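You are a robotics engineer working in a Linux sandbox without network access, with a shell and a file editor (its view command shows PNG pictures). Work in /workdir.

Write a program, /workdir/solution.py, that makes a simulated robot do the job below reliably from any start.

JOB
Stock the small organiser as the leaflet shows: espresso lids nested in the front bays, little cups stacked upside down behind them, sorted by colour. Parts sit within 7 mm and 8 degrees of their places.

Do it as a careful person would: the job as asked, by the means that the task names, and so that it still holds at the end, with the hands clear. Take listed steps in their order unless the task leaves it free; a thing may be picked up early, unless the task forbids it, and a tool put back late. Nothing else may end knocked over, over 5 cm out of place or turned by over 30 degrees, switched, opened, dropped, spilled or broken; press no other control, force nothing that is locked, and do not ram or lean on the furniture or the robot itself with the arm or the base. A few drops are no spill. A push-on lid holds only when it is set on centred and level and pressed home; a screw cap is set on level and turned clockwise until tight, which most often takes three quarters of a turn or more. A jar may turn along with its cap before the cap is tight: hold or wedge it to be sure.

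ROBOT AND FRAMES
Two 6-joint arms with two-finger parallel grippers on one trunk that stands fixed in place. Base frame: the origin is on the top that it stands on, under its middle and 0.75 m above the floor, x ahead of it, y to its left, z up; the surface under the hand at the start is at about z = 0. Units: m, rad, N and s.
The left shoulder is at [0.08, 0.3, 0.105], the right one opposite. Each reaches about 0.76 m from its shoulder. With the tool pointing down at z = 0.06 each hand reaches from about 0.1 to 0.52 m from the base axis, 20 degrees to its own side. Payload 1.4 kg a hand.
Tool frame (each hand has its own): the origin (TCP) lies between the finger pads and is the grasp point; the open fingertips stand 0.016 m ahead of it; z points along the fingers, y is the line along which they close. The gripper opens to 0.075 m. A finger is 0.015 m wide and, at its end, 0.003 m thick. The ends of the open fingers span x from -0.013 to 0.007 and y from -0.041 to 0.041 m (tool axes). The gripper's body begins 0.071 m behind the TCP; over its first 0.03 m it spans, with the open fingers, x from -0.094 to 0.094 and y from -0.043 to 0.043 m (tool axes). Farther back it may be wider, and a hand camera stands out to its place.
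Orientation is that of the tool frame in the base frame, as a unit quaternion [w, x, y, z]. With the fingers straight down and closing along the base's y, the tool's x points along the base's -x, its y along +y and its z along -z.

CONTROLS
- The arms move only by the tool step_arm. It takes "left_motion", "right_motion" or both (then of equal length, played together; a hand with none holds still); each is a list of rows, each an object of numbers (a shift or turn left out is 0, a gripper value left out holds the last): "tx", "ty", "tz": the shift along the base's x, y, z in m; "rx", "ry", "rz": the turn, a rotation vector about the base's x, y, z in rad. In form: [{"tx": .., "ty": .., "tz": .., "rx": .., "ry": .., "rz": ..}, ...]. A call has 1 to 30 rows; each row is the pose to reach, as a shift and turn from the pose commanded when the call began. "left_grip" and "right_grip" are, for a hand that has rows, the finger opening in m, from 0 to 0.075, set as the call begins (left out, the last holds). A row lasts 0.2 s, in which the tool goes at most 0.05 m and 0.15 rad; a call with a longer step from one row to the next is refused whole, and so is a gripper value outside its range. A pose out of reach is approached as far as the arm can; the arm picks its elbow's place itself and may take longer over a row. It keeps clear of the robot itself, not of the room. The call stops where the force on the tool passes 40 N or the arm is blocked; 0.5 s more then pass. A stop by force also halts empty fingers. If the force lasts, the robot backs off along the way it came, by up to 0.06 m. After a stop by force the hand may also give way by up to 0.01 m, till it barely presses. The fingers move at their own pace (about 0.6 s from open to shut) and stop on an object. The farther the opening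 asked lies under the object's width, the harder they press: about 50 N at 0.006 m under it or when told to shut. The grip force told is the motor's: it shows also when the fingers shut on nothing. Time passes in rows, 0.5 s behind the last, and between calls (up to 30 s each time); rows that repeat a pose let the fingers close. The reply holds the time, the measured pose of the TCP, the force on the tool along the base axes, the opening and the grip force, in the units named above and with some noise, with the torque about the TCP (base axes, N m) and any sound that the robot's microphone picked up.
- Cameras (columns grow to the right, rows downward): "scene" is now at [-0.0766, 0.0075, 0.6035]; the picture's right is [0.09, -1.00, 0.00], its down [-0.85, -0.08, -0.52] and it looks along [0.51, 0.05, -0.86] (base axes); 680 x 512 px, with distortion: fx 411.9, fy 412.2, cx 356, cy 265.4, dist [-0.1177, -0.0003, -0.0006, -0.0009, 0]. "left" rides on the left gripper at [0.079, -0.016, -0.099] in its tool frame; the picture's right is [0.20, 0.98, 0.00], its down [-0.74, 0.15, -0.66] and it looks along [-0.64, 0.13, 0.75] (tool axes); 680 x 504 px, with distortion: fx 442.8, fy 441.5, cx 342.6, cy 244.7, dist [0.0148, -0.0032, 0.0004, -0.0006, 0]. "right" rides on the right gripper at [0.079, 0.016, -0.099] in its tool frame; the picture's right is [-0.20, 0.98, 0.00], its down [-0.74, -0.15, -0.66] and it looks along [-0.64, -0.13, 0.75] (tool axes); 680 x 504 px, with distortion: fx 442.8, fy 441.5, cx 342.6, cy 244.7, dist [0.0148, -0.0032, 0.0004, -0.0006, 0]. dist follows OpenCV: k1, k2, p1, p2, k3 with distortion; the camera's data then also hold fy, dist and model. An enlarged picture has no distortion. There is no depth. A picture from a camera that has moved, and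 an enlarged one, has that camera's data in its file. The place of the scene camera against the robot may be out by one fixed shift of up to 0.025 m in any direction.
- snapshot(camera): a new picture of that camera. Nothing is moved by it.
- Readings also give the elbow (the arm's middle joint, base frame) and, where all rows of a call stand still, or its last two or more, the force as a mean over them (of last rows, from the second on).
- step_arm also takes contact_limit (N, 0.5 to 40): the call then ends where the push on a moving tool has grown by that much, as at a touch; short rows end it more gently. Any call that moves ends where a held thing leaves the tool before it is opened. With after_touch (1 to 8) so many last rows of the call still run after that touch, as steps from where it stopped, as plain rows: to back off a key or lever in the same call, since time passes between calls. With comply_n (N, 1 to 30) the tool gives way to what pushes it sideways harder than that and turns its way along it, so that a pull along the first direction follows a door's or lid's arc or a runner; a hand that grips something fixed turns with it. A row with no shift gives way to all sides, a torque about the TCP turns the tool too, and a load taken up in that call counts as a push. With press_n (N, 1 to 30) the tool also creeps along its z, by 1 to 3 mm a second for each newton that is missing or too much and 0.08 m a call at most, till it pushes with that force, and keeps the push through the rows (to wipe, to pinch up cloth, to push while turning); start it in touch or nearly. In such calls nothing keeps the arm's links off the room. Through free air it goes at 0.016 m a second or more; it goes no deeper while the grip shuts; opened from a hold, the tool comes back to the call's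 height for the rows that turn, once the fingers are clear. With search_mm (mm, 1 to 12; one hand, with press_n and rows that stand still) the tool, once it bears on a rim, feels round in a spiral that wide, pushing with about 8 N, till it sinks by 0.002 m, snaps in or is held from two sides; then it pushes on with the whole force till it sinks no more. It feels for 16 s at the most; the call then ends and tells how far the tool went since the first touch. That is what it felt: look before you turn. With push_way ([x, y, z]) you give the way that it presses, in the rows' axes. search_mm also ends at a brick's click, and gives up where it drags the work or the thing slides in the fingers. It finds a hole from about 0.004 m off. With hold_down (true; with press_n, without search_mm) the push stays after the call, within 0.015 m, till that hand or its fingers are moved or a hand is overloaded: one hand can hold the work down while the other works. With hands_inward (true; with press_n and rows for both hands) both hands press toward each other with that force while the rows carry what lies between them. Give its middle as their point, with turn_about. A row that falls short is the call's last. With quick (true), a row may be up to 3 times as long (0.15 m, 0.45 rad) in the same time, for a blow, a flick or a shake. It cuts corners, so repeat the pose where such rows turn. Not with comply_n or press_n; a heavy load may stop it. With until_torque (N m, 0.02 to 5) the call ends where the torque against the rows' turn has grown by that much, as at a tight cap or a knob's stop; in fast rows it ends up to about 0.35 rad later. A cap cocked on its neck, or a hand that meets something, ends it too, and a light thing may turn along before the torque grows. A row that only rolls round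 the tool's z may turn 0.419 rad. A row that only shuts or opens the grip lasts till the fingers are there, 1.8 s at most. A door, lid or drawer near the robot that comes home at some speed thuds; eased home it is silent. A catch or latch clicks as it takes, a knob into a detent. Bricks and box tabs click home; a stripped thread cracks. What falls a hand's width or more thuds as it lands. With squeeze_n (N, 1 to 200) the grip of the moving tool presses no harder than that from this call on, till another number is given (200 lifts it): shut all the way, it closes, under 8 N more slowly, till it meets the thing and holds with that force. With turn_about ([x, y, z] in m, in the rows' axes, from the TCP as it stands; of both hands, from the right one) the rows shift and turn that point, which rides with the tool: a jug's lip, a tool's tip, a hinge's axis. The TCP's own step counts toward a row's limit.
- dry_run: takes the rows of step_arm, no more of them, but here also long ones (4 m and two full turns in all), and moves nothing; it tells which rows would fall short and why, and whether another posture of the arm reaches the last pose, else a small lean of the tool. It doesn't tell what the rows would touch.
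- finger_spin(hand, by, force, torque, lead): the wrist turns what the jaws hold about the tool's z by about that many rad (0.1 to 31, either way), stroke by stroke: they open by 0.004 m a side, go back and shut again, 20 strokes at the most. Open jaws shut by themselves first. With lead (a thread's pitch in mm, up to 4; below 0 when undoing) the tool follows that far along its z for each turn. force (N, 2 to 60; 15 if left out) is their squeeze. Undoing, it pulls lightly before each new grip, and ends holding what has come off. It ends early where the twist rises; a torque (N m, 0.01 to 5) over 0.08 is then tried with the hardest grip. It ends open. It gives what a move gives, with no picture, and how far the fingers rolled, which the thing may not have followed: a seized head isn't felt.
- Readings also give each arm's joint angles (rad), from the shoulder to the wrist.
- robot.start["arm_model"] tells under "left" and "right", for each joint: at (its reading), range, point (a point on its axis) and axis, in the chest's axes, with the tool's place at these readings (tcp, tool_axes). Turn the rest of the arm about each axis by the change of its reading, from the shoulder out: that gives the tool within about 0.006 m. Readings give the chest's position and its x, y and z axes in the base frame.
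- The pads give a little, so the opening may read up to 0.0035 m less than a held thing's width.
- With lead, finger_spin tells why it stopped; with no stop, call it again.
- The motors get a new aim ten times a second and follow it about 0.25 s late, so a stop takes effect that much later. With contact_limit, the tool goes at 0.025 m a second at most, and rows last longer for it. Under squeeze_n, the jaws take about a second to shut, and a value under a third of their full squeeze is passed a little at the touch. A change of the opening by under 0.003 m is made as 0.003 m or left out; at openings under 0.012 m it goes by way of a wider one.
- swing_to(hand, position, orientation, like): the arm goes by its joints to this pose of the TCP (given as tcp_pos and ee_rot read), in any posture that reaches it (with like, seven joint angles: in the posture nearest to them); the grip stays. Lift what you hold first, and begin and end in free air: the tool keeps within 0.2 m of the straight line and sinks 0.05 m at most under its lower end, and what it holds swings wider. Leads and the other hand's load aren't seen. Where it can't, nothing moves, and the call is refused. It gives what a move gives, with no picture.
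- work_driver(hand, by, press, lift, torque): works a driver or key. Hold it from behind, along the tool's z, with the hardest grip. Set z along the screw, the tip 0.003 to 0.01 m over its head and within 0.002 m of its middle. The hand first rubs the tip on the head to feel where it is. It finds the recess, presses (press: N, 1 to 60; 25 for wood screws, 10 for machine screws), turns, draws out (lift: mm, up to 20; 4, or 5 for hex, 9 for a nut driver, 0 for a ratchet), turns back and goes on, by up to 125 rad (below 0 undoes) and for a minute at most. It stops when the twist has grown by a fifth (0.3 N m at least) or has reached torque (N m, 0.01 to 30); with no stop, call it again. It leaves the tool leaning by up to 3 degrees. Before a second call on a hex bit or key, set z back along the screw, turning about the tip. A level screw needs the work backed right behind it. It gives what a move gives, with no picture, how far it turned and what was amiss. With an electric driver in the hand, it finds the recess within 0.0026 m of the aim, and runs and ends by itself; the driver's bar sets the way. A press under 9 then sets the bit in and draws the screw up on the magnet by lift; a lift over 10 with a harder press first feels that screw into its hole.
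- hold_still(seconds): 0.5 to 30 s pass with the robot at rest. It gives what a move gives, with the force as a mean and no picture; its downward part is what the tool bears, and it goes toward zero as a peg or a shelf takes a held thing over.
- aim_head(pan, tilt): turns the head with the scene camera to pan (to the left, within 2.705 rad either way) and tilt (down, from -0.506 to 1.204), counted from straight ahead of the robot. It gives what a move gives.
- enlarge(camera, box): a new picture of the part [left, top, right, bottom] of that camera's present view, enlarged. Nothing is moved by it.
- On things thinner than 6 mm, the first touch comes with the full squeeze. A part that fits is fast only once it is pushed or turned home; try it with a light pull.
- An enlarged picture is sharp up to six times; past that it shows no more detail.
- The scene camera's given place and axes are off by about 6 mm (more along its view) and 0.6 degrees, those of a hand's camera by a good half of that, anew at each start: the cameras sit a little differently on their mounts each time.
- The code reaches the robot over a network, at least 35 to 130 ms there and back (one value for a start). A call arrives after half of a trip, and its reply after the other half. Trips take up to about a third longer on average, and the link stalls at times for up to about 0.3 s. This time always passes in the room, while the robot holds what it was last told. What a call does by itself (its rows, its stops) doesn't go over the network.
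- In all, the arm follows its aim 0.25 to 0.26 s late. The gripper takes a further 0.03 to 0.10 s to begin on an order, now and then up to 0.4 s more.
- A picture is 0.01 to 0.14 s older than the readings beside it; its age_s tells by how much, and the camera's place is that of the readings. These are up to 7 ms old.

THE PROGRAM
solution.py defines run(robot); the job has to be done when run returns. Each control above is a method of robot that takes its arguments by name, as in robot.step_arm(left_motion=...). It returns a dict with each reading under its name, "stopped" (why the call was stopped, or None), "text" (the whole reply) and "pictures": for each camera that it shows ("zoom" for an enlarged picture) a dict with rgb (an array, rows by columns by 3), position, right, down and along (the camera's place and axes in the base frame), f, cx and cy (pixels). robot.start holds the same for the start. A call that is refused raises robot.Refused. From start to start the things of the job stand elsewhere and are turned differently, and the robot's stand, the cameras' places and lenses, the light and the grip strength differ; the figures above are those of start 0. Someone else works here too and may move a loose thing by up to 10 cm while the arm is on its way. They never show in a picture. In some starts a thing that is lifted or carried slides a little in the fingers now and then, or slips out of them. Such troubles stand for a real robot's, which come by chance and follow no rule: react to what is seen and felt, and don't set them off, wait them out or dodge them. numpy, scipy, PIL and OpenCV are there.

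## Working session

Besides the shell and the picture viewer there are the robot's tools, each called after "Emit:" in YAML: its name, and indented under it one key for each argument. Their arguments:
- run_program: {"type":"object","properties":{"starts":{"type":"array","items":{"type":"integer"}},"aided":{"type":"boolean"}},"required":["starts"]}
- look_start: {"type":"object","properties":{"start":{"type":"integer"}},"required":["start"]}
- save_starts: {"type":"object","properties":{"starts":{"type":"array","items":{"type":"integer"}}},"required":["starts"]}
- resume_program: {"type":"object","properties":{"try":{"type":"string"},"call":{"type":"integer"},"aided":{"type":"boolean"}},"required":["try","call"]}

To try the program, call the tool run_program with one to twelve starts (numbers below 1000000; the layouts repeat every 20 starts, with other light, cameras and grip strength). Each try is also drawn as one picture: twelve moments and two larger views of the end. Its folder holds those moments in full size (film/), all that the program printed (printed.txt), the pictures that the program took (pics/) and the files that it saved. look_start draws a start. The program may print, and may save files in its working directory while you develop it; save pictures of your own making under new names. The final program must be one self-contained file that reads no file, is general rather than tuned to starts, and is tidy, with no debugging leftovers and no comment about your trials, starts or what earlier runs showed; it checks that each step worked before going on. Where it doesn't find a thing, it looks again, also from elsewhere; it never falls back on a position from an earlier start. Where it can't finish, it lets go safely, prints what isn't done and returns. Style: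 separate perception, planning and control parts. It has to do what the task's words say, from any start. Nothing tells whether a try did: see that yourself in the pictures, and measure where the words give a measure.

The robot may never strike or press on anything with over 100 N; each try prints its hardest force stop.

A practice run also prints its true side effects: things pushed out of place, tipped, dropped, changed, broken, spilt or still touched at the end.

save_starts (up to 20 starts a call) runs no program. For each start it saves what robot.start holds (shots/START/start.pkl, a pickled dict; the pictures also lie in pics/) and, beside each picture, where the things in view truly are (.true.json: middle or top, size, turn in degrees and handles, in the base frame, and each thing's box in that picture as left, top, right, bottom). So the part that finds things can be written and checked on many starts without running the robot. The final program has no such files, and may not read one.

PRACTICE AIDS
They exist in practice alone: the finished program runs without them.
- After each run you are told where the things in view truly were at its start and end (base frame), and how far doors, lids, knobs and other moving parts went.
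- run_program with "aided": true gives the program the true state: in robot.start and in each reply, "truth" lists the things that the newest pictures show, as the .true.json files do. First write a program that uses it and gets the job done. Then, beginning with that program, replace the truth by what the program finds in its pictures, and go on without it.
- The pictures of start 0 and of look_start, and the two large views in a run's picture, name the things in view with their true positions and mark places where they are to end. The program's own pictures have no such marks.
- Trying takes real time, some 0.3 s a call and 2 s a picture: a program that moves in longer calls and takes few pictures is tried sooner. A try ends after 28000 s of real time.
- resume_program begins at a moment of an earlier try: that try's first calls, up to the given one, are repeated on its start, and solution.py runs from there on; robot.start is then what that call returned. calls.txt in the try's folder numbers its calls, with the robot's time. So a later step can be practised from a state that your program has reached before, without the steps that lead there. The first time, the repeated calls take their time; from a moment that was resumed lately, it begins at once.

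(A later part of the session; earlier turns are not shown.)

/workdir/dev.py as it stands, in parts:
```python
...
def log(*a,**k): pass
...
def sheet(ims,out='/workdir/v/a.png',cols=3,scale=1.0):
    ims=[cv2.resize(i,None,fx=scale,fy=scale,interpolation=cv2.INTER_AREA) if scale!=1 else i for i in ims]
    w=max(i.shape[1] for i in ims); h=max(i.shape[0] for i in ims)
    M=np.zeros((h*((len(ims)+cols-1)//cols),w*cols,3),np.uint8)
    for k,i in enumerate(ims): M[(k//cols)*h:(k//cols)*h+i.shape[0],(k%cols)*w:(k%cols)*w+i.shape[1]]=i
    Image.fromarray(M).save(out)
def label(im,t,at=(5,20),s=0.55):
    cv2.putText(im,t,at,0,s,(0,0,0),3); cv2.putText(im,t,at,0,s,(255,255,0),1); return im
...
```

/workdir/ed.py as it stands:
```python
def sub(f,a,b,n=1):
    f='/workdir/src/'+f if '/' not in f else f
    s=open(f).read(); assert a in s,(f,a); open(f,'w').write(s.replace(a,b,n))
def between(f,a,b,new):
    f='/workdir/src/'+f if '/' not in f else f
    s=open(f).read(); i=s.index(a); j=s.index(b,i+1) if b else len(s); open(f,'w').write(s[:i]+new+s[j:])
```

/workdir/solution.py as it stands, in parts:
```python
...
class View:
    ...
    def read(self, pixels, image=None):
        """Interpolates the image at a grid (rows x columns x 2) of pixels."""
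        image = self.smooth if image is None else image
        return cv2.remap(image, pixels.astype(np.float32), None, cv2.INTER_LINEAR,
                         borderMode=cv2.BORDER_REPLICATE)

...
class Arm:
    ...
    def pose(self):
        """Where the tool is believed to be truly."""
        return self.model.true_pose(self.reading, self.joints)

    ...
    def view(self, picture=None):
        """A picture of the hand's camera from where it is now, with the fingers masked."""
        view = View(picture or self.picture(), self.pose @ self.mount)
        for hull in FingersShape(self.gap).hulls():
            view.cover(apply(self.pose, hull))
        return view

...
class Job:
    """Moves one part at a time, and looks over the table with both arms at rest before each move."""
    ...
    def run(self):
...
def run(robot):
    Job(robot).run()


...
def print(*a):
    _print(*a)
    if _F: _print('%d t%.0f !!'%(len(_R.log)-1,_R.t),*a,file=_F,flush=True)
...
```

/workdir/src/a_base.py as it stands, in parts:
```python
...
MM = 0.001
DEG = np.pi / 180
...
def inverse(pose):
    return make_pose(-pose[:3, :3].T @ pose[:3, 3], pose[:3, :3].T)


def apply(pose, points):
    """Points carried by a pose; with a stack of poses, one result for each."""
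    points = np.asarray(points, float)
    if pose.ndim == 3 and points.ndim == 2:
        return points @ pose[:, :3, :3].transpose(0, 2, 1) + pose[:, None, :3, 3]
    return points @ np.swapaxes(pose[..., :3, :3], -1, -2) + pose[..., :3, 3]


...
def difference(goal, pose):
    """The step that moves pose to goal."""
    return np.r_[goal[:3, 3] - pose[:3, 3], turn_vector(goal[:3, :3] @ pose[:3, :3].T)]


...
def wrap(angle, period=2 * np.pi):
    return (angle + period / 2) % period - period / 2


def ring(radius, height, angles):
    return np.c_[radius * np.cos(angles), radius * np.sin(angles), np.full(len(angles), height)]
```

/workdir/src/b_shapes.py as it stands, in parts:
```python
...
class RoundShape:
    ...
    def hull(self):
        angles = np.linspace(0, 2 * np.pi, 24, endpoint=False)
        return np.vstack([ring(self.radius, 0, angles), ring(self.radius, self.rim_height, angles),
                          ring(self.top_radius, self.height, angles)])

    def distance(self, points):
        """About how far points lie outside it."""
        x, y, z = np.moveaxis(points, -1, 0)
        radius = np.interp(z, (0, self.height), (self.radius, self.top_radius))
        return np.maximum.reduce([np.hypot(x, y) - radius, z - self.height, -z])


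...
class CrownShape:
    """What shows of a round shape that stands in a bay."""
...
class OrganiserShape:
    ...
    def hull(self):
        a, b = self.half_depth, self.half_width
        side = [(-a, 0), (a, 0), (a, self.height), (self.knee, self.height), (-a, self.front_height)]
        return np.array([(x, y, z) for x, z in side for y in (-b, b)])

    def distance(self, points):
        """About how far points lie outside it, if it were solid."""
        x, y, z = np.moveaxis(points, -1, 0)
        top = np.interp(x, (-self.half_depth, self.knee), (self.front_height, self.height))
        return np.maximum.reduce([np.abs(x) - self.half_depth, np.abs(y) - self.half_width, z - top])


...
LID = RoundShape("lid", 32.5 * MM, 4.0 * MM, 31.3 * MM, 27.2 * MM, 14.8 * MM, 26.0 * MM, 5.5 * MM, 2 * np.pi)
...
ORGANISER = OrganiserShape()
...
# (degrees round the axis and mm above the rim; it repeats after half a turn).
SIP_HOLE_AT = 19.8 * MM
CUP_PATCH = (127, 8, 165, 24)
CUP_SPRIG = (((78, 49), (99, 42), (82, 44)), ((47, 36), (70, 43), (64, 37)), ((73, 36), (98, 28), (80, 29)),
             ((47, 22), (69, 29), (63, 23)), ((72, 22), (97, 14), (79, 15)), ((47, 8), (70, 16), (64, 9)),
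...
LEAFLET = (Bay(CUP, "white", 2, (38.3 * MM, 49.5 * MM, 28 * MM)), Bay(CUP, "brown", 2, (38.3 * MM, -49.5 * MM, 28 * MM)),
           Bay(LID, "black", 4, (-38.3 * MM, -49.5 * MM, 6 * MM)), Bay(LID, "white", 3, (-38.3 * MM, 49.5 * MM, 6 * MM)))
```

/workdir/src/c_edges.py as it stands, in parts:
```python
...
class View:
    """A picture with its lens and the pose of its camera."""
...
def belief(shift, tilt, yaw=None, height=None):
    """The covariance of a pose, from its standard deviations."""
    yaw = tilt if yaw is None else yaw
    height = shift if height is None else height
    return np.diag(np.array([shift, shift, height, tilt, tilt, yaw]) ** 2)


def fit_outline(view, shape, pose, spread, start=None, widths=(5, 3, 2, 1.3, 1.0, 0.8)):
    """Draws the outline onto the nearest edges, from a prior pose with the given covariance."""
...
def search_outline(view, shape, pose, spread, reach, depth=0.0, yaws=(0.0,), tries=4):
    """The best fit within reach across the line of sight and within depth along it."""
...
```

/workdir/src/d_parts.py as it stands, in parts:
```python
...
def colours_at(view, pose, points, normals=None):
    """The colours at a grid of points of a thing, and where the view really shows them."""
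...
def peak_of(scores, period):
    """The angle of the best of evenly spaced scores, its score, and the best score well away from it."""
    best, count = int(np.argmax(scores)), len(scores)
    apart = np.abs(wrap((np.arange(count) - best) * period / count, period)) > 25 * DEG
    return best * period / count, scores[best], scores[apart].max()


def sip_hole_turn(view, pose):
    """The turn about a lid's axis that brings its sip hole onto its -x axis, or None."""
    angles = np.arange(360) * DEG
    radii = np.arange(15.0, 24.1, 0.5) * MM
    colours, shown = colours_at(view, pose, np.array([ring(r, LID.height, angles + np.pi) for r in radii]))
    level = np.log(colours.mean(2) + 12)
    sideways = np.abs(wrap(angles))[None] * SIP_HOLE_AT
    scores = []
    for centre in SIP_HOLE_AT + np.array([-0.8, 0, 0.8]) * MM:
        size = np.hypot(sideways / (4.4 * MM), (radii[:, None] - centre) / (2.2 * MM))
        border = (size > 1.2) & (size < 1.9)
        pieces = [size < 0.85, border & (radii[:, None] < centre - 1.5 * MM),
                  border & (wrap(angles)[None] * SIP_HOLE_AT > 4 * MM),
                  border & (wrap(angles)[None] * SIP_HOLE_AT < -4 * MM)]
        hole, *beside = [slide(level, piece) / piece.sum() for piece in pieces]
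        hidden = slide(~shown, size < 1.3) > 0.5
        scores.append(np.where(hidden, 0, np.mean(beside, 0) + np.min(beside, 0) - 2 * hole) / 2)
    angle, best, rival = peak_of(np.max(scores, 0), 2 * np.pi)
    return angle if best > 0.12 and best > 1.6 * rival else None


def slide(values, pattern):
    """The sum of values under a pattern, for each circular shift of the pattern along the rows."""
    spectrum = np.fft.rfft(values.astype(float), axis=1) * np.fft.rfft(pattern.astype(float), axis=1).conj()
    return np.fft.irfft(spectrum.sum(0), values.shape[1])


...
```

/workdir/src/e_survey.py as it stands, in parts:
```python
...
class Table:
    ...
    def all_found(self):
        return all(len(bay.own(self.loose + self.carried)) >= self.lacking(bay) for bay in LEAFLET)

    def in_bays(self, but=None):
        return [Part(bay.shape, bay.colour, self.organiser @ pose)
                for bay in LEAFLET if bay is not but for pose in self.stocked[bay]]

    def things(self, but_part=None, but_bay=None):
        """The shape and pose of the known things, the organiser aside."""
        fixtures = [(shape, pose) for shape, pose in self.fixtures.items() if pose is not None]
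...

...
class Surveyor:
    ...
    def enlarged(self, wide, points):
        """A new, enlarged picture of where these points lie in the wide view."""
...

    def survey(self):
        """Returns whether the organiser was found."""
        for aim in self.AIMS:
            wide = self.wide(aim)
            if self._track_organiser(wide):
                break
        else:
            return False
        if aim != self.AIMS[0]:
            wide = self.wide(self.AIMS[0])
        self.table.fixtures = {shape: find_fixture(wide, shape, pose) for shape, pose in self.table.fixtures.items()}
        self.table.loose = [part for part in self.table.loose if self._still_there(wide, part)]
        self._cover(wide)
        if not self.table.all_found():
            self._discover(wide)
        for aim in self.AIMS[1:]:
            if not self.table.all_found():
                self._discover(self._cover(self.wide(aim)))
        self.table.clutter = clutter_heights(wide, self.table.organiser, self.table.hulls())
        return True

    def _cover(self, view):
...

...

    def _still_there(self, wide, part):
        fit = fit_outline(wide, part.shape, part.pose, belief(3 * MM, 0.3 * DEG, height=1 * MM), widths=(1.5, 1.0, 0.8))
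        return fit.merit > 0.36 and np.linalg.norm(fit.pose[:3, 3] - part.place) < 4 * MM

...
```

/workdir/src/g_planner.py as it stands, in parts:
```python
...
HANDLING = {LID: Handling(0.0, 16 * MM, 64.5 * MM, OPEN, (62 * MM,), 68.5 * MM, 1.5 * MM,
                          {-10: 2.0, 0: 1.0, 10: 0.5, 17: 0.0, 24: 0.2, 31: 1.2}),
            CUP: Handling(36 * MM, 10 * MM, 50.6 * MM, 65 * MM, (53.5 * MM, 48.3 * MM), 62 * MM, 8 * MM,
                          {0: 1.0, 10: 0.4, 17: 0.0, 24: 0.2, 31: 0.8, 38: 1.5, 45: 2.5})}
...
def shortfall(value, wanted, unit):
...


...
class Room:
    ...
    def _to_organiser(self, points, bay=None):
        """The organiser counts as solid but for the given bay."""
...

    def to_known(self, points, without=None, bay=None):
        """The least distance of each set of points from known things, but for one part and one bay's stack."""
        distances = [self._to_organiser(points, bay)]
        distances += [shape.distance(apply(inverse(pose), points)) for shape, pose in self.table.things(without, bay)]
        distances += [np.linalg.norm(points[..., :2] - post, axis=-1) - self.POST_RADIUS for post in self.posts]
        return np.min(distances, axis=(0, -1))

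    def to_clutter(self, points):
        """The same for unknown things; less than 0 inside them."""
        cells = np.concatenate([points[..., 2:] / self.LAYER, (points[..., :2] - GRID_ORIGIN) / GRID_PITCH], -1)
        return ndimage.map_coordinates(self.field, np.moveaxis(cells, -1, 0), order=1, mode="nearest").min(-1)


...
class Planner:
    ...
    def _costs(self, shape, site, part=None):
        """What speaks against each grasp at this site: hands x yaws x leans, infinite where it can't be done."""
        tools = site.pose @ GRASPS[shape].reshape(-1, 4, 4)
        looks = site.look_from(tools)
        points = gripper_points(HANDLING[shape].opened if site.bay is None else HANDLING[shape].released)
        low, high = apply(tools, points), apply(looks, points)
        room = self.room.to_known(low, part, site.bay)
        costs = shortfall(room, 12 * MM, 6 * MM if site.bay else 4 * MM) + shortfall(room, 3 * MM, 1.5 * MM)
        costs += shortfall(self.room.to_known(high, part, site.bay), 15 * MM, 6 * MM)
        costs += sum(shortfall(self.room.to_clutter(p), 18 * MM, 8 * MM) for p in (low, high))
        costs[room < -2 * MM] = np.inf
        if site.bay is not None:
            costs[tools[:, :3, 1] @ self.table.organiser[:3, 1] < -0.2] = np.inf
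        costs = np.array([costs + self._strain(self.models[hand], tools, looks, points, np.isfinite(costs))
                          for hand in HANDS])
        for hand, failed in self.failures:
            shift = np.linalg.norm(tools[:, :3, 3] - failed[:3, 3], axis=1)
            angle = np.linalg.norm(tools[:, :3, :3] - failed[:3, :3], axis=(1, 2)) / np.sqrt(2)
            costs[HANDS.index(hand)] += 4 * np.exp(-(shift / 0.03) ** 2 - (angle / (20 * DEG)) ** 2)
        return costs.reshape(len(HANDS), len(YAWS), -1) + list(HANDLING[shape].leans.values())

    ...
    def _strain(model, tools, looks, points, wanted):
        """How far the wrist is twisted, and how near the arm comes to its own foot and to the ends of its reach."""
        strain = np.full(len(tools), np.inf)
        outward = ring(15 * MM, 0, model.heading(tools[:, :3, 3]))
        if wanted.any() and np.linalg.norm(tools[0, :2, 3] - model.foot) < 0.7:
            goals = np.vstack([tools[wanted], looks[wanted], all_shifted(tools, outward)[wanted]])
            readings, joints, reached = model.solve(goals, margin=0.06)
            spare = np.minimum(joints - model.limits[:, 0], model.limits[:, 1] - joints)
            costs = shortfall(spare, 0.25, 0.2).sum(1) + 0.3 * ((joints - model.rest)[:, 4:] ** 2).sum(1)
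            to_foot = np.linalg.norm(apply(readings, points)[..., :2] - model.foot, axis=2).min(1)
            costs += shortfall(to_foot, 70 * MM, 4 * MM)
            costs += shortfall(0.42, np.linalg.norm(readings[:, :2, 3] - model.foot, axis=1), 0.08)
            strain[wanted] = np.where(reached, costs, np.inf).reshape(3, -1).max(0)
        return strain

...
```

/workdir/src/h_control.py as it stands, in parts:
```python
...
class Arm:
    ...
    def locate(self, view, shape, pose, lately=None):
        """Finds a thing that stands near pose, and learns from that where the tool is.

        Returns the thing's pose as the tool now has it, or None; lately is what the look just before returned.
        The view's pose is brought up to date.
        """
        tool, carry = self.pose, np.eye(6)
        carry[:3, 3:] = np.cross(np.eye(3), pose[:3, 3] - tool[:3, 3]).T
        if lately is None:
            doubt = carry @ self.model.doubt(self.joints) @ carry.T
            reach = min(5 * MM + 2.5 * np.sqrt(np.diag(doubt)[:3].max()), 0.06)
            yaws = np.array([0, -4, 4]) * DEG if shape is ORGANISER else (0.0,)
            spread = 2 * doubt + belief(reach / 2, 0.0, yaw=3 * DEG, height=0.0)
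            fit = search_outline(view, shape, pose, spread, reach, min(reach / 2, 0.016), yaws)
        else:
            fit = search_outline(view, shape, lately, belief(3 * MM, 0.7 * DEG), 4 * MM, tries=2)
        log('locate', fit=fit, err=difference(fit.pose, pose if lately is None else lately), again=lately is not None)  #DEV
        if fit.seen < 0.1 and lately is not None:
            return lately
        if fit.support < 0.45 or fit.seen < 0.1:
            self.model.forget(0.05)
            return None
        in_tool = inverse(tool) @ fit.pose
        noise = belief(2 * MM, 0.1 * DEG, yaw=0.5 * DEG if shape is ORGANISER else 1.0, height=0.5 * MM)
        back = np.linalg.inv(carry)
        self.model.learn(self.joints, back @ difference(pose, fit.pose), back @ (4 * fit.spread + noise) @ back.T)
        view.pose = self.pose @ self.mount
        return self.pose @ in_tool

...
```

View /workdir/v/a.png

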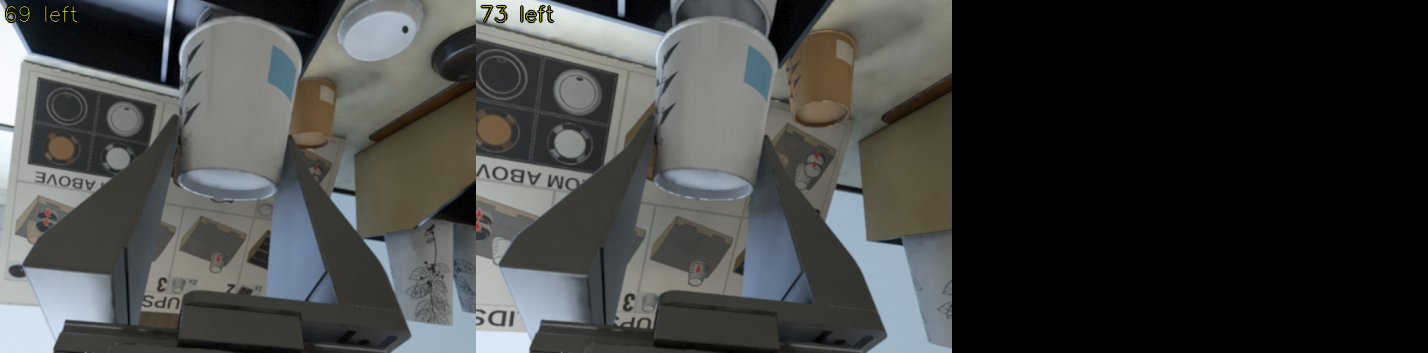

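```bash
cd /workdir; awk '$1>=74 && $1<=95' runs/014_start29/dev.txt | grep -v "down\|TRUE" | cut -c1-140; for s in 29 33 21 0; do grep -B3 -A3 "held.*mark -\?\([5-9]\|[1-9][0-9]\)$" runs/014_start$s/dev.txt | grep -v down | cut -c1-120; done
```

```text
74 t119 held s0.72 v0.81 [ 0.   0.  -0.   0.  -0.   0.7] gap 48.1/1.4 Fz -0.1 mark 1
77 t126 survey org [321.5 -71.1] 0.2 loose 9 all True 
77 t126 MOVE white cup at (0.427, 0.188) left lean 31 yaw 50 -> -85 [130.   0.] cost 4.2
80 t142 held s0.71 v0.81 [ 0.4 -1.6 -0.3 -1.7 -0.8 -0.6] gap 48.1/1.8 Fz 0.9 mark -1
83 t145 open [ 0.3  0.3 -0.8 -0.1 -0.1  0.1] gap 65.2/0.1 Fz 0.3
88 t153 survey org [321.5 -71.1] 0.2 loose 10 all True 
88 t153 MOVE white cup at (0.129, 0.006) right lean 17 yaw 131 -> 40 BAY cost 0.5
91 t167 locate s0.71 v1.00 [-4.7  4.9 -3.3  0.7 -0.6  0. ] {'again': False}
91 t167 mark mark 1
94 t170 locate s0.73 v0.90 [ 3.2 -1.5  3.   0.1  0.1 -0. ] {'again': True}
94 t170 mark mark -1
198 t328 grip [-1.4  0.6 -0.2 -0.   0.   0.1] gap 64.2/21.8 Fz 2.7
200 t329 held s0.65 v0.91 [ 1.5 -1.  -1.1 -0.8  0.7 -0. ] gap 64.2/22.1 Fz -1.1 mark 32
202 t333 held s0.81 v0.88 [-1.5  0.   1.2  0.5  0.  -1. ] gap 64.4/22.6 Fz 0.7 mark -1
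202 t333 locate s0.75 v0.46 [-4.5  1.2  4.4 -0.5 -0.1 -0.8] {'again': False}
205 t335 held s0.77 v0.91 [ 1.2 -0.2 -0.8 -0.5 -0.4 -1. ] gap 64.4/22.0 Fz 0.7 mark -1
--
338 t574 grip [-0.6 -1.1 -1.3 -0.1  0.1  0. ] gap 64.4/22.5 Fz 3.4
340 t576 held s0.70 v0.87 [ 0.5 -0.1  0.3 -0.  -0.1 -1.9] gap 64.4/22.5 Fz -0.5 mark -2
342 t580 held s0.74 v0.87 [-0.7 -0.1  0.6 -0.3 -0.2  0. ] gap 64.4/22.1 Fz -0.3 mark 31
342 t580 locate s0.70 v0.43 [ 0.7 -2.6  0.4 -0.2 -0.2  0.1] {'again': False}
345 t583 held s0.75 v0.87 [ 0.2 -0.1 -0.2 -0.   0.   3. ] gap 64.4/22.2 Fz -0.3 mark 3
345 t583 locate s0.76 v0.23 [-1.2  1.2  0.   0.2 -0.1  0.2] {'again': True}
109 t207 STOP gap 47.3/1.9 Fz -0.1 {'stop': 'stopped in row 1 (left hand): the held thing left the tool; the commanded p
110 t208 grip [ 0.2 -0.2  1.9 -0.2 -0.2 -0.4] gap 47.3/2.2 Fz 0.4
112 t209 held s0.76 v0.82 [ 2.   1.2  0.2 -0.4  0.2 -5.3] gap 47.3/2.2 Fz -0.2 mark -9
114 t213 held s0.75 v0.83 [ 2.1 -1.   0.2 -0.  -1.2 -1.2] gap 47.3/2.1 Fz 0.1 mark -2
114 t213 locate s0.65 v0.19 [ 1.7 -3.3 -0.8 -0.5  0.4  0.8] {'again': False}
117 t216 held s0.73 v0.83 [ 0.1 -0.5 -0.7 -0.1  1.1 -1. ] gap 47.3/2.0 Fz 0.0 mark 0
196 t362 grip [-0.2 -0.7 -0.8 -0.2  0.1  0.6] gap 64.0/14.2 Fz 5.1
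198 t364 held s0.83 v0.86 [ -1.1   0.6   1.1  -0.2   0.  -10.1] gap 64.0/14.9 Fz -1.5 mark -10
201 t371 held s0.81 v0.85 [-0.1 -0.1 -0.1 -0.1  0.6  0. ] gap 64.0/14.7 Fz 0.1 mark None
--
217 t399 grip [ 0.1 -1.3 -1.3 -0.2 -0.2 -0.2] gap 64.2/19.5 Fz 4.4
219 t400 held s0.84 v0.87 [-0.5  1.6  0.9  0.3  0.4  0.1] gap 64.2/19.0 Fz -0.8 mark None
222 t407 held s0.76 v0.86 [-0.6  0.1  0.5 -0.   0.4 -4.9] gap 64.2/19.3 Fz 0.5 mark -5
222 t407 locate s0.72 v0.40 [ 1.8 -1.7  0.7 -0.1 -0.2  0. ] {'again': False}
225 t410 held s0.78 v0.86 [ 0.  -0.1 -0.1 -0.2  0.   0.1] gap 64.2/19.4 Fz -1.0 mark 0
225 t410 locate s0.76 v0.24 [-1.1  0.7  0.5  0.2 -0.1  0.2] {'again': True}
--
243 t455 grip [-0.2 -0.1 -1.   0.1 -0.  -0.3] gap 64.3/19.0 Fz 3.7
245 t456 held s0.81 v0.88 [-1.   0.4  0.1 -1.   0.3  1.1] gap 64.3/18.9 Fz -0.9 mark 1
247 t461 held s0.82 v0.88 [ 0.  -0.1  0.  -0.3  0.6  0.1] gap 64.3/19.3 Fz 0.8 mark 60
--
302 t567 grip [ 0.2  0.1 -0.4  0.  -0.1 -0. ] gap 64.3/19.9 Fz 2.2
304 t568 held s0.62 v0.90 [ 0.3  1.3 -1.1 -0.1 -0.3  5. ] gap 64.3/19.2 Fz -2.1 mark 5
307 t576 held s0.82 v0.88 [ 0.7  0.6  0.9 -0.4  0.2 -0. ] gap 64.3/19.0 Fz 1.4 mark -29
--
332 t623 grip [-1.2  1.1 -0.8  0.   0.1  0.2] gap 64.3/19.9 Fz 4.7
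334 t624 held s0.88 v0.87 [-0.2 -1.1  0.4  0.   0.3 -0.1] gap 64.3/19.4 Fz -0.7 mark None
336 t629 held s0.76 v0.87 [ 2.3 -0.8 -0.1 -2.4 -1.1  8.7] gap 64.0/17.3 Fz 1.1 mark 9
336 t629 locate s0.81 v0.49 [-0.2 -0.1  0.7 -0.1 -0.1  0.2] {'again': False}
339 t632 held s0.74 v0.87 [ 0.2  0.  -0.  -0.1 -0.1 -1.2] gap 64.0/16.9 Fz -0.3 mark -1
339 t632 locate s0.81 v0.31 [ 0.2  0.6 -0.3 -0.1  0.1  0.1] {'again': True}
--
410 t748 grip [-0.1 -0.8 -0.3 -0.1  0.2  0.2] gap 64.0/15.2 Fz 4.7
412 t749 held s0.77 v0.85 [-0.1  0.6  1.4 -0.1  0.7  5.1] gap 64.0/14.9 Fz -1.1 mark 5
414 t754 held s0.79 v0.85 [ 0.3 -0.  -0.3  0.2 -0.6 -3.2] gap 64.0/14.5 Fz 1.8 mark -3
```

```bash
cd /workdir; cat > t22.py <<'E'
from dev import *
# crops of hand pictures: run:call ...
ims=[]; cache={}
box=[int(v) for v in sys.argv[1].split(',')]
for a in sys.argv[4:]:
    d,k=a.split(':')
    if d not in cache: cache[d]=pickle.load(open('runs/'+d+'/log.pkl','rb'))
    for n,p in cache[d][int(k)][2]['pictures'].items():
        ims.append(label(np.ascontiguousarray((255*(np.asarray(p['rgb'])/255)**0.6).astype(np.uint8)[box[1]:box[3],box[0]:box[2]]),a[4:]))
sheet(ims,cols=int(sys.argv[2]),scale=float(sys.argv[3]))
E
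grep -l "^198 t364" runs/014*/dev.txt; python t22.py 190,60,520,330 4 1.0 014_start29:200 014_start29:342 014_start0:247 014_start0:307 014_start33:198 014_start33:201 014_start0:304 014_start0:412
```

```text
runs/014_start0/dev.txt
```

View /workdir/v/a.png

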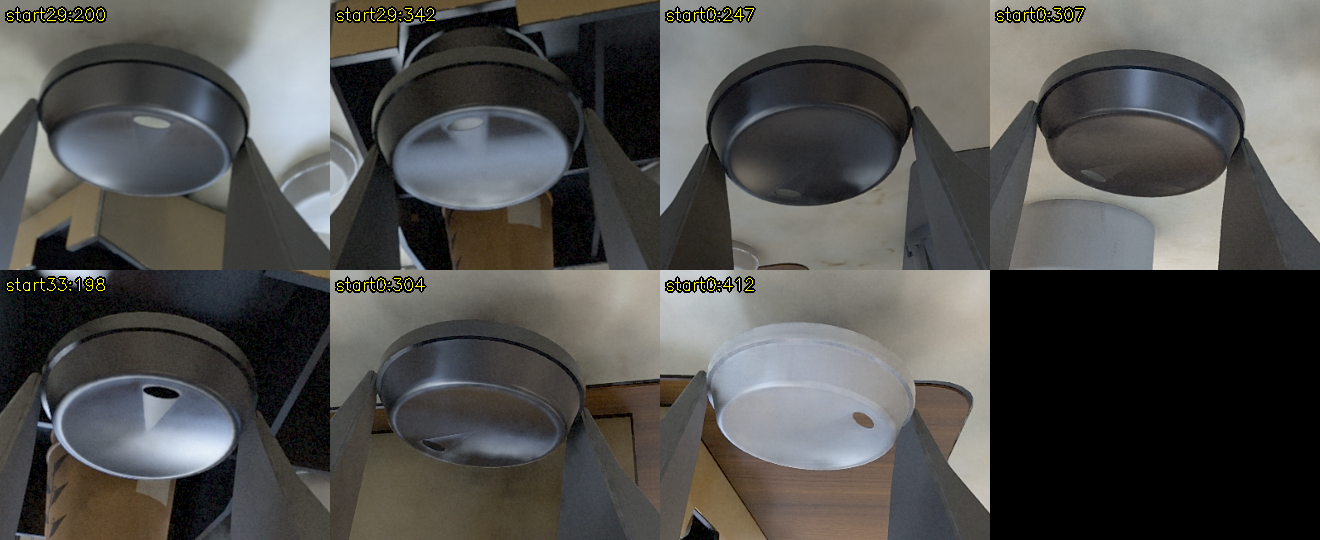

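```bash
cd /workdir; ls runs/014_start0; cat > t23.py <<'E'
# replays a run with its own program, collecting the arguments of mark_turn
import sys,pickle,glob,os,dataclasses,types
d=sys.argv[1]
src=open(sys.argv[2] if len(sys.argv)>2 else d+'/solution.py').read()
M=types.ModuleType('m'); sys.modules['m']=M; exec(src,M.__dict__)
rec=pickle.load(open(d+'/log.pkl','rb'))
class R:
    class Refused(Exception): pass
    start=rec[0][2]; k=0
    def __getattr__(s,n):
        def g(**a):
            s.k+=1
            if s.k>=len(rec) or rec[s.k][0]!=n: raise SystemExit('diverged at %d'%s.k)
            return rec[s.k][2]
        return g
r=R(); out=[]; mt=M.mark_turn
def mark_turn(view,shape,pose,colour):
    a=mt(view,shape,pose,colour); out.append((r.k,shape.name,colour,view.pose.copy(),view.open.copy(),pose.copy(),a,sys._getframe(1).f_code.co_name)); return a
M.mark_turn=mark_turn; M.log=lambda *a,**k:None
try: M.Job(r).run()
finally: pickle.dump(out,open(d+'/marks.pkl','wb')); print(d,r.k,len(rec),len(out))
E
nproc
```

```text
calls.txt
dev.txt
film
film.png
log.pkl
pics
printed.txt
solution.py
2
```

```bash
cd /workdir; export OMP_NUM_THREADS=1 OPENBLAS_NUM_THREADS=1; time (for s in 29 0; do python t23.py runs/014_start$s 2>&1 | tail -2 & done; wait)
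```

```text
Trying again, because the organiser is not where it was.
runs/014_start29 452 453 106
Trying again, because the right arm does not get to where it should.
runs/014_start0 446 447 99
real	4m26.076s
user	7m43.588s
sys	0m2.545s
```

```bash
cd /workdir; cat > t24.py <<'E'
from dev import *
if not os.path.exists('v/holes.pkl'):
    D=[]
    for d in ['014_start29','014_start0']:
        rec=pickle.load(open('runs/'+d+'/log.pkl','rb'))
        for k,name,col,vp,op,pose,a,who in pickle.load(open('runs/'+d+'/marks.pkl','rb')):
            if name!='lid': continue
            v=View(list(rec[k][2]['pictures'].values())[0],vp); v.open=op
            angles=np.arange(360)*DEG; radii=np.arange(15.0,24.1,0.5)*MM
            c,sh=colours_at(v,pose,np.array([ring(r,LID.height,angles+np.pi) for r in radii]))
            D.append((d[4:],k,col,who,a,c,sh))
    pickle.dump(D,open('v/holes.pkl','wb'))
D=pickle.load(open('v/holes.pkl','rb'))
angles=np.arange(360)*DEG; radii=np.arange(15.0,24.1,0.5)*MM
def score(c,shown,inner=(0,0.85),outer=(1.2,1.9),four=False,wmin=1):
    level=np.log(c+12); along=wrap(angles)[None]*SIP_HOLE_AT/(4.4*MM); S=[]
    for centre in SIP_HOLE_AT+np.array([-0.8,0,0.8])*MM:
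        out=(radii[:,None]-centre)/(2.2*MM); size=np.hypot(along,out); b=(size>outer[0])&(size<outer[1]); h=(size<inner[1])&(size>=inner[0])
        sect=[out<-0.68*size/1.2,along>0.75*size,along<-0.75*size]+([out>0.6*size] if four else [])
        m=lambda p: np.stack([slide(level[...,ch],p)/p.sum() for ch in range(3)],1)
        d=np.array([m(b&s)-m(h&s if inner[0] else h) for s in sect]); u=d.mean(0); u/=np.linalg.norm(u,axis=1,keepdims=True)*3**.5+1e-9
        p=(d*u).sum(2); hidden=slide(~shown,size<1.3)>0.5
        S.append(np.where(hidden,0,(p.mean(0)+wmin*p.min(0))/(1+wmin)))
    return peak_of(np.max(S,0),2*np.pi)
for kw in [{},dict(wmin=100),dict(inner=(0.4,0.85),outer=(1.15,1.55)),dict(inner=(0.4,0.85),outer=(1.15,1.55),wmin=100),dict(inner=(0.4,0.85),outer=(1.15,1.55),four=True,wmin=100),dict(inner=(0.4,0.85),outer=(1.15,1.55),four=True)]:
    R=np.array([score(x[5],x[6],**kw) for x in D]); a=wrap(R[:,0])/DEG
    hand=np.array([x[3]!='_admit' for x in D]); bad=hand&(np.abs(a)>12); ratio=R[:,1]/np.maximum(R[:,2],1e-3)
    print(kw,len(D),'bad',[(D[i][1],int(a[i]),round(R[i,1],2),round(ratio[i],1)) for i in np.flatnonzero(bad)],'\n    good ratio pct',np.percentile(ratio[~bad],(0,5,10,25,50)),'best',np.percentile(R[~bad,1],(0,5,10,50)),'sd',a[hand&~bad].std())
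sheet([label(cv2.resize((255*(np.roll(x[5],180,1)/255)**0.6).astype(np.uint8),None,fx=2,fy=3),'%d'%x[1],(2,14),0.4) for x in D if x[3]=='see_held' and (x[4] is None or abs(x[4])>4*DEG)][:28],cols=2)
E
python t24.py
```

```text
{} 137 bad [(272, -102, np.float64(0.24), np.float64(1.2)), (294, 29, np.float64(0.5), np.float64(1.0)), (342, 29, np.float64(0.62), np.float64(1.4)), (392, -27, np.float64(0.08), np.float64(1.3)), (440, 20, np.float64(0.13), np.float64(1.1)), (201, 15, np.float64(1.25), np.float64(8.7)), (247, 89, np.float64(0.4), np.float64(1.8)), (258, -122, np.float64(0.32), np.float64(1.0)), (260, -120, np.float64(0.19), np.float64(1.6))] 
    good ratio pct [1.08 1.4  2.3  3.17 5.  ] best [0.09 0.29 0.44 1.1 ] sd 2.758735121215253
{'wmin': 100} 137 bad [(272, -102, np.float64(0.22), np.float64(1.2)), (294, 27, np.float64(0.47), np.float64(1.0)), (320, 24, np.float64(0.39), np.float64(1.4)), (342, 29, np.float64(0.6), np.float64(2.0)), (392, -143, np.float64(0.03), np.float64(1.0)), (440, 24, np.float64(0.12), np.float64(1.1)), (201, 15, np.float64(1.15), np.float64(26.7)), (247, 90, np.float64(0.34), np.float64(1.5)), (258, -121, np.float64(0.31), np.float64(1.1)), (260, -122, np.float64(0.18), np.float64(2.2))] 
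    good ratio pct [1.01 1.66 2.45 3.37 7.68] best [0.07 0.23 0.38 1.05] sd 2.940619273075602
{'inner': (0.4, 0.85), 'outer': (1.15, 1.55)} 137 bad [(201, 13, np.float64(1.16), np.float64(11.0)), (247, 86, np.float64(0.29), np.float64(1.2))] 
    good ratio pct [1.02 1.39 1.9  3.66 6.05] best [0.08 0.19 0.34 1.12] sd 2.5922427012573905
{'inner': (0.4, 0.85), 'outer': (1.15, 1.55), 'wmin': 100} 137 bad [(294, 27, np.float64(0.38), np.float64(1.1)), (320, 22, np.float64(0.31), np.float64(1.5)), (342, 31, np.float64(0.41), np.float64(1.2)), (440, 22, np.float64(0.09), np.float64(1.4)), (201, 13, np.float64(1.1), np.float64(19.9)), (247, 88, np.float64(0.2), np.float64(1.3)), (260, -120, np.float64(0.09), np.float64(1.3))] 
    good ratio pct [1.1  2.09 2.73 4.83 9.28] best [0.04 0.23 0.3  1.05] sd 2.6345099586293492
{'inner': (0.4, 0.85), 'outer': (1.15, 1.55), 'four': True, 'wmin': 100} 137 bad [(294, 27, np.float64(0.38), np.float64(1.1)), (342, 29, np.float64(0.39), np.float64(1.6)), (440, 33, np.float64(0.08), np.float64(1.8)), (201, 15, np.float64(1.01), np.float64(22.1)), (260, 170, np.float64(0.06), np.float64(1.2))] 
    good ratio pct [ 1.13  2.71  3.5   6.03 12.73] best [0.04 0.18 0.27 1.01] sd 2.7535166684428325
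{'inner': (0.4, 0.85), 'outer': (1.15, 1.55), 'four': True} 137 bad [(294, 27, np.float64(0.4), np.float64(1.1)), (342, 29, np.float64(0.41), np.float64(1.1)), (440, 18, np.float64(0.11), np.float64(2.0)), (201, 15, np.float64(1.1), np.float64(11.5)), (247, 84, np.float64(0.24), np.float64(1.0))] 
    good ratio pct [1.13 2.19 2.87 4.37 7.13] best [0.07 0.23 0.34 1.1 ] sd 2.629674386064905
```

View /workdir/v/a.png

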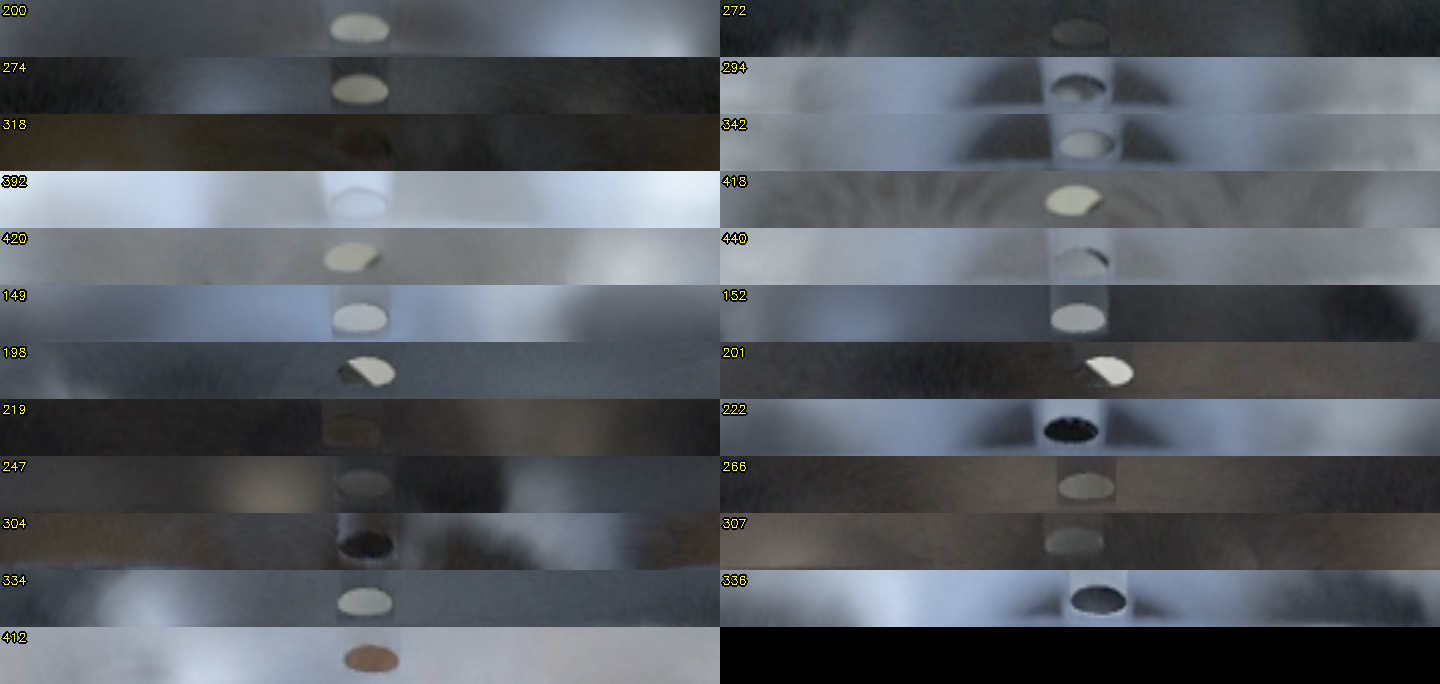

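```bash
cd /workdir; cat > t25.py <<'E'
from dev import *
D=pickle.load(open('v/holes.pkl','rb'))
angles=np.arange(360)*DEG; radii=np.arange(15.0,24.1,0.5)*MM
def score(c,shown,g0=0.1,a=4.9,b=2.4,w=0.15,sm=0.7):
    level=ndimage.gaussian_filter(np.log(c+12),(sm,sm*1.45,0),mode=('nearest','wrap','nearest'))
    g=(np.roll(level,-1,1)-np.roll(level,1,1))/(2*DEG*SIP_HOLE_AT/MM)+1j*np.gradient(level,0.5,axis=0)
    f=(g**2).mean(2)/((np.abs(g)**2).mean(2)+g0**2)*shown
    along=wrap(angles)[None]*SIP_HOLE_AT/(a*MM); S=[]
    for centre in SIP_HOLE_AT+np.array([-0.8,-0.4,0,0.4,0.8])*MM:
        out=(radii[:,None]-centre)/(b*MM); size=np.hypot(along,out); n=along/a+1j*out/b+1e-9
        W=np.exp(-0.5*((size-1)*size/np.abs(n)/(w*b))**2)*(size>0.5); t=W*(n/np.abs(n))**2/W.sum()
        S.append(slide(f.real,t.real)+slide(f.imag,t.imag))
    return peak_of(np.max(S,0),2*np.pi)
for kw in [{},dict(g0=0.05),dict(g0=0.025),dict(g0=0.05,sm=0.4),dict(g0=0.05,a=4.6),dict(g0=0.05,b=2.2),dict(g0=0.05,b=2.6),dict(g0=0.05,a=5.2)]:
    R=np.array([score(x[5],x[6],**kw) for x in D]); a=wrap(R[:,0])/DEG
    hand=np.array([x[3]!='_admit' for x in D]); bad=hand&(np.abs(a)>12); ratio=R[:,1]/np.maximum(R[:,2],1e-3)
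    old=np.array([x[4] or 0 for x in D])
    print(kw,'bad',[(D[i][1],int(a[i]),round(float(R[i,1]),2),round(float(ratio[i]),1)) for i in np.flatnonzero(bad)],'\n    good ratio pct',np.percentile(ratio[~bad],(0,5,10,25,50)),'best',np.percentile(R[~bad,1],(0,5,10,50)),'rival max %.2f'%R[:,2].max(),'sd %.2f'%a[hand&~bad].std(),'scene best',R[~hand,1].min().round(2),np.abs(wrap(R[:,0]-old))[~hand].max()/DEG)
E
python t25.py
```

```text
{} bad [] 
    good ratio pct [1.02 1.7  1.88 2.96 5.48] best [0.25 0.51 0.6  0.86] rival max 0.58 sd 2.53 scene best 0.68 2.9999999999999916
{'g0': 0.05} bad [] 
    good ratio pct [1.05 1.49 1.59 2.27 3.56] best [0.36 0.6  0.66 0.89] rival max 0.67 sd 2.48 scene best 0.74 2.9999999999999916
{'g0': 0.025} bad [(342, -31, 0.64, 1.0)] 
    good ratio pct [1.02 1.38 1.49 1.92 2.57] best [0.43 0.66 0.71 0.9 ] rival max 0.71 sd 2.46 scene best 0.76 2.9999999999999916
{'g0': 0.05, 'sm': 0.4} bad [] 
    good ratio pct [1.18 1.49 1.58 2.3  3.57] best [0.29 0.57 0.63 0.83] rival max 0.64 sd 2.49 scene best 0.66 2.9999999999999916
{'g0': 0.05, 'a': 4.6} bad [(201, 13, 0.52, 3.6)] 
    good ratio pct [1.05 1.51 1.64 2.32 3.54] best [0.41 0.61 0.68 0.92] rival max 0.66 sd 2.33 scene best 0.72 2.9999999999999916
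{'g0': 0.05, 'b': 2.2} bad [] 
    good ratio pct [1.08 1.57 1.69 2.22 3.67] best [0.34 0.6  0.65 0.91] rival max 0.65 sd 2.48 scene best 0.72 2.9999999999999916
{'g0': 0.05, 'b': 2.6} bad [(342, -31, 0.56, 1.0)] 
    good ratio pct [1.01 1.35 1.53 2.24 3.32] best [0.37 0.59 0.65 0.86] rival max 0.68 sd 2.46 scene best 0.67 2.9999999999999916
{'g0': 0.05, 'a': 5.2} bad [(342, -32, 0.59, 1.1)] 
    good ratio pct [1.   1.37 1.51 2.16 3.27] best [0.3  0.57 0.63 0.83] rival max 0.67 sd 2.53 scene best 0.67 2.9999999999999916
```

```bash
cd /workdir; cat > e.py <<'E'
from ed import *
between('d_parts.py','def sip_hole_turn','def slide','''def sip_hole_turn(view, pose):
    """The turn about a lid's axis that brings its sip hole onto its -x axis, or None.

    The hole shows whatever is behind it, so it is told by its oval edge. Edges are complex numbers of doubled angle.
    """
    angles, radii = np.arange(360) * DEG, np.arange(15.0, 24.1, 0.5) * MM
    colours, shown = colours_at(view, pose, np.array([ring(r, LID.height, angles + np.pi) for r in radii]))
    level = ndimage.gaussian_filter(np.log(colours + 12), (0.7, 1.0, 0), mode=("nearest", "wrap", "nearest"))
    slope = (np.roll(level, -1, 1) - np.roll(level, 1, 1)) / (2 * DEG * SIP_HOLE_AT)
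    slope = MM * (slope + 1j * np.gradient(level, radii, axis=0))
    edges = shown * (slope ** 2).mean(2) / ((np.abs(slope) ** 2).mean(2) + 0.08 ** 2)
    half_length, half_width = SIP_HOLE_HALF_SIZE
    along, scores = wrap(angles)[None] * SIP_HOLE_AT / half_length, []
    for centre in SIP_HOLE_AT + np.linspace(-0.8, 0.8, 5) * MM:
        outward = (radii[:, None] - centre) / half_width
        size, normal = np.hypot(along, outward), along / half_length + 1j * outward / half_width + 1e-6
        weight = (size > 0.5) * np.exp(-0.5 * ((size - 1) * size / np.abs(normal) / (0.35 * MM)) ** 2)
        oval = weight * (normal / np.abs(normal)) ** 2 / weight.sum()
        scores.append(slide(edges.real, oval.real) + slide(edges.imag, oval.imag))
    angle, best, rival = peak_of(np.max(scores, 0), 2 * np.pi)
    return angle if best > 0.45 and best > 1.4 * rival else None


''')
sub('b_shapes.py','SIP_HOLE_AT = 19.8 * MM\n','SIP_HOLE_AT = 19.8 * MM\nSIP_HOLE_HALF_SIZE = (4.8 * MM, 2.3 * MM)\n')
sub('g_planner.py','{-10: 2.0, 0: 1.0, 10: 0.5, 17: 0.0, 24: 0.2, 31: 1.2}','{-30: 3.0, -20: 2.5, -10: 2.0, 0: 1.0, 10: 0.5, 17: 0.0, 24: 0.2, 31: 1.2, 38: 2.5}')
sub('g_planner.py','''            costs[tools[:, :3, 1] @ self.table.organiser[:3, 1] < -0.2] = np.inf
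''','''            # Leaning far over, or facing the robot, the hand's camera would see too little of the organiser.
            costs += shortfall(-tools[:, 2, 2], np.cos(25 * DEG), 0.03)
            costs[tools[:, :3, 1] @ self.table.organiser[:3, 1] < -0.2] = np.inf
''')
sub('g_planner.py','''            to_foot = np.linalg.norm(apply(readings, points)[..., :2] - model.foot, axis=2).min(1)
            costs += shortfall(to_foot, 70 * MM, 4 * MM)
''','''            plan = apply(readings, points)[..., :2]
            costs += shortfall(np.linalg.norm(plan - model.foot, axis=2).min(1), 66 * MM, 3 * MM)
            costs += shortfall(np.linalg.norm(plan - model.foot * (1, -1), axis=2).min(1), 155 * MM, 10 * MM)
''')
sub('g_planner.py','how near the arm comes to its own foot and to the ends of its reach','how near the arm comes to both arms\' feet and to the ends of its reach')
between('g_planner.py','''        distances = [self._to_organiser(points, bay)]''','    def to_clutter','''        distances = [self._to_organiser(points, bay)]
        distances += [np.linalg.norm(points[..., :2] - post, axis=-1) - self.POST_RADIUS for post in self.posts]
        box = points.min((0, 1)), points.max((0, 1))
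        for shape, pose in self.table.things(without, bay):
            if shape not in HANDLING or np.linalg.norm(np.clip(pose[:3, 3], *box) - pose[:3, 3]) < 0.1:
                distances.append(shape.distance(apply(inverse(pose), points)))
        return np.min(distances, axis=(0, -1))

''')
sub('h_control.py','if fit.seen < 0.1 and lately is not None:','if lately is not None and (fit.seen < 0.1 or fit.seen < 0.2 and 0.33 < fit.support < 0.45):')
sub('e_survey.py','''        self._cover(wide)
        if not self.table.all_found():''','''        if self.table.in_bays():
            self._inspect(wide)
        self._cover(wide)
        if not self.table.all_found():''')
sub('e_survey.py','''    def _still_there(''','''    def _inspect(self, wide):
        box = np.vstack([ORGANISER.hull(), *(apply(bay.seat(bay.count - 1), bay.shape.hull()) for bay in LEAFLET)])
        close = self.enlarged(wide, apply(self.table.organiser, box))
        organiser = fit_outline(close, ORGANISER, self.table.organiser, belief(2 * MM, 0.05 * DEG, 1 * DEG, 0.2 * MM))
        log('insp', fit=organiser, err=difference(organiser.pose, self.table.organiser))  #DEV
        for bay in LEAFLET:
            if self.table.stocked[bay]:
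                seat = organiser.pose @ self.table.stocked[bay][-1]
                fit = search_outline(close, CrownShape(bay.shape), seat, belief(4 * MM, 3 * DEG, height=1 * MM), 8 * MM)
                angle = mark_turn(close, bay.shape, fit.pose, bay.colour)
                log('BAY', fit=fit, err=difference(fit.pose, seat), mark=angle, bay=str(bay))  #DEV

    def _still_there(''')
E
python e.py; ./build.sh; python t6.py 1 13 29| cut -c1-160 | grep -v "cost   [0-6]\.[0-9] .*known  [1-9][0-9] "
```

```text
1745 solution.py
Still running in the background as job /tmp/bash_jobs.1000/40c49d50086c (pid 4786).
```

```bash
cd /workdir; J=/tmp/bash_jobs.1000/40c49d50086c; cat $J/rc 2>/dev/null; cat $J/stdout; cat $J/stderr | tail; ps aux | grep -v grep | grep "python" | head
```

```text
0
1745 solution.py
runs/008_start1 [array([459.,  -2.]), array([378., 451.])]
  white cup at (0.382, 0.276)    left  lean 31 yaw   70 ->  -80 (129,  -55) cost   6.1 | known   9  14 clut 211  31 true   8  64 | z 153 rt  14  16 | 8.8s
  black lid at (0.175, -0.150)   right lean 17 yaw   -0 ->  -20 (348, -199) cost   9.6 | known  13  15 clut  24  83 true 189 209 | z  57 rt  16 113 | 28.3s
  black lid at (0.182, 0.179)    left  lean 17 yaw  -83 -> -110 (131,  -58) cost   8.5 | known  26  15 clut  20  36 true  36  72 | z  87 rt  21  98 | 15.7s
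  black lid at (0.283, 0.274)    left  lean  0 yaw  -98 ->  -90 (130,  120) cost   8.9 | known  16  17 clut 107  16 true  16  15 | z  71 rt  17  16 | 12.6s
  white lid at (0.289, 0.180)    left  lean 17 yaw  -76 ->  -30 (348,  201) cost   9.4 | known  13  15 clut 111 122 true  17  57 | z  57 rt  19  41 | 30.2s
  white lid at (0.297, -0.146)   right lean 17 yaw   76 ->   -5 (327, -180) cost   8.4 | known  12  35 clut  22  78 true 103  68 | z  57 rt  18 103 | 16.8s
  white lid at (0.170, 0.283)    left  lean 20 yaw  -80 ->  -75 (191,  237) cost  14.4 | known  22  12 clut  20  48 true  26  28 | z  42 rt  20  26 | 15.8s
runs/008_start13 [array([513.,   1.]), array([441., 471.])]
  white cup at (0.555, 0.294)    left  lean 38 yaw   65 ->  -85 (149,    6) cost  14.9 | known   4  50 clut 125  50 true   3  60 | z 167 rt  20  31 | 16.6s
  black lid at (0.226, -0.148)   right lean 17 yaw   67 ->   85 (150,   -3) cost   9.2 | known  38  45 clut  15  32 true 179 173 | z  42 rt  17 179 | 20.6s
  black lid at (0.250, 0.203)    left  lean 17 yaw  -91 ->  -85 (150,    3) cost   8.4 | known  21  45 clut  19  32 true  28  73 | z  72 rt  17  83 | 28.8s
  black lid at (0.343, 0.295)    left  lean  0 yaw  -84 ->  -40 (150,    0) cost   7.6 | known  26  19 clut  72  21 true  25  14 | z  86 rt  17  16 | 15.4s
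  white lid at (0.348, 0.201)    left  lean 17 yaw  -76 ->  -95 (150,    3) cost   9.3 | known  13  46 clut  20  32 true  17  56 | z 102 rt  21  86 | 32.6s
  white lid at (0.348, -0.126)   right lean 17 yaw   76 ->   55 (149,   -2) cost   8.7 | known  12  39 clut  29  37 true 105  70 | z 102 rt  22 105 | 19.0s
  white lid at (0.229, 0.304)    left  lean 20 yaw  -76 -> -105 (169,  137) cost  11.6 | known  26  36 clut  18  24 true  24  28 | z  42 rt  14  24 | 12.6s
runs/008_start29 [array([520., -18.]), array([425., 364.])]
  black lid at (0.339, -0.318)   right lean 17 yaw   -1 ->   20 (128,  -81) cost   8.5 | known  11  40 clut  23  38 true 491 490 | z  87 rt  23 232 | 25.9s
  black lid at (0.328, 0.187)    left  lean  0 yaw  -83 ->  -30 (130,   80) cost   8.2 | known  27  32 clut 180  44 true  27  13 | z  56 rt  17  15 | 9.9s
  white lid at (0.334, 0.093)    left  lean 17 yaw  -75 ->  -45 (328,  122) cost   8.1 | known  13  17 clut 134 152 true  16  56 | z  42 rt  22  28 | 16.3s
  white lid at (0.338, -0.234)   right lean 17 yaw   74 ->   95 (130,  -83) cost   7.1 | known  11  22 clut  19  34 true 380 421 | z 102 rt  19 234 | 14.6s
```

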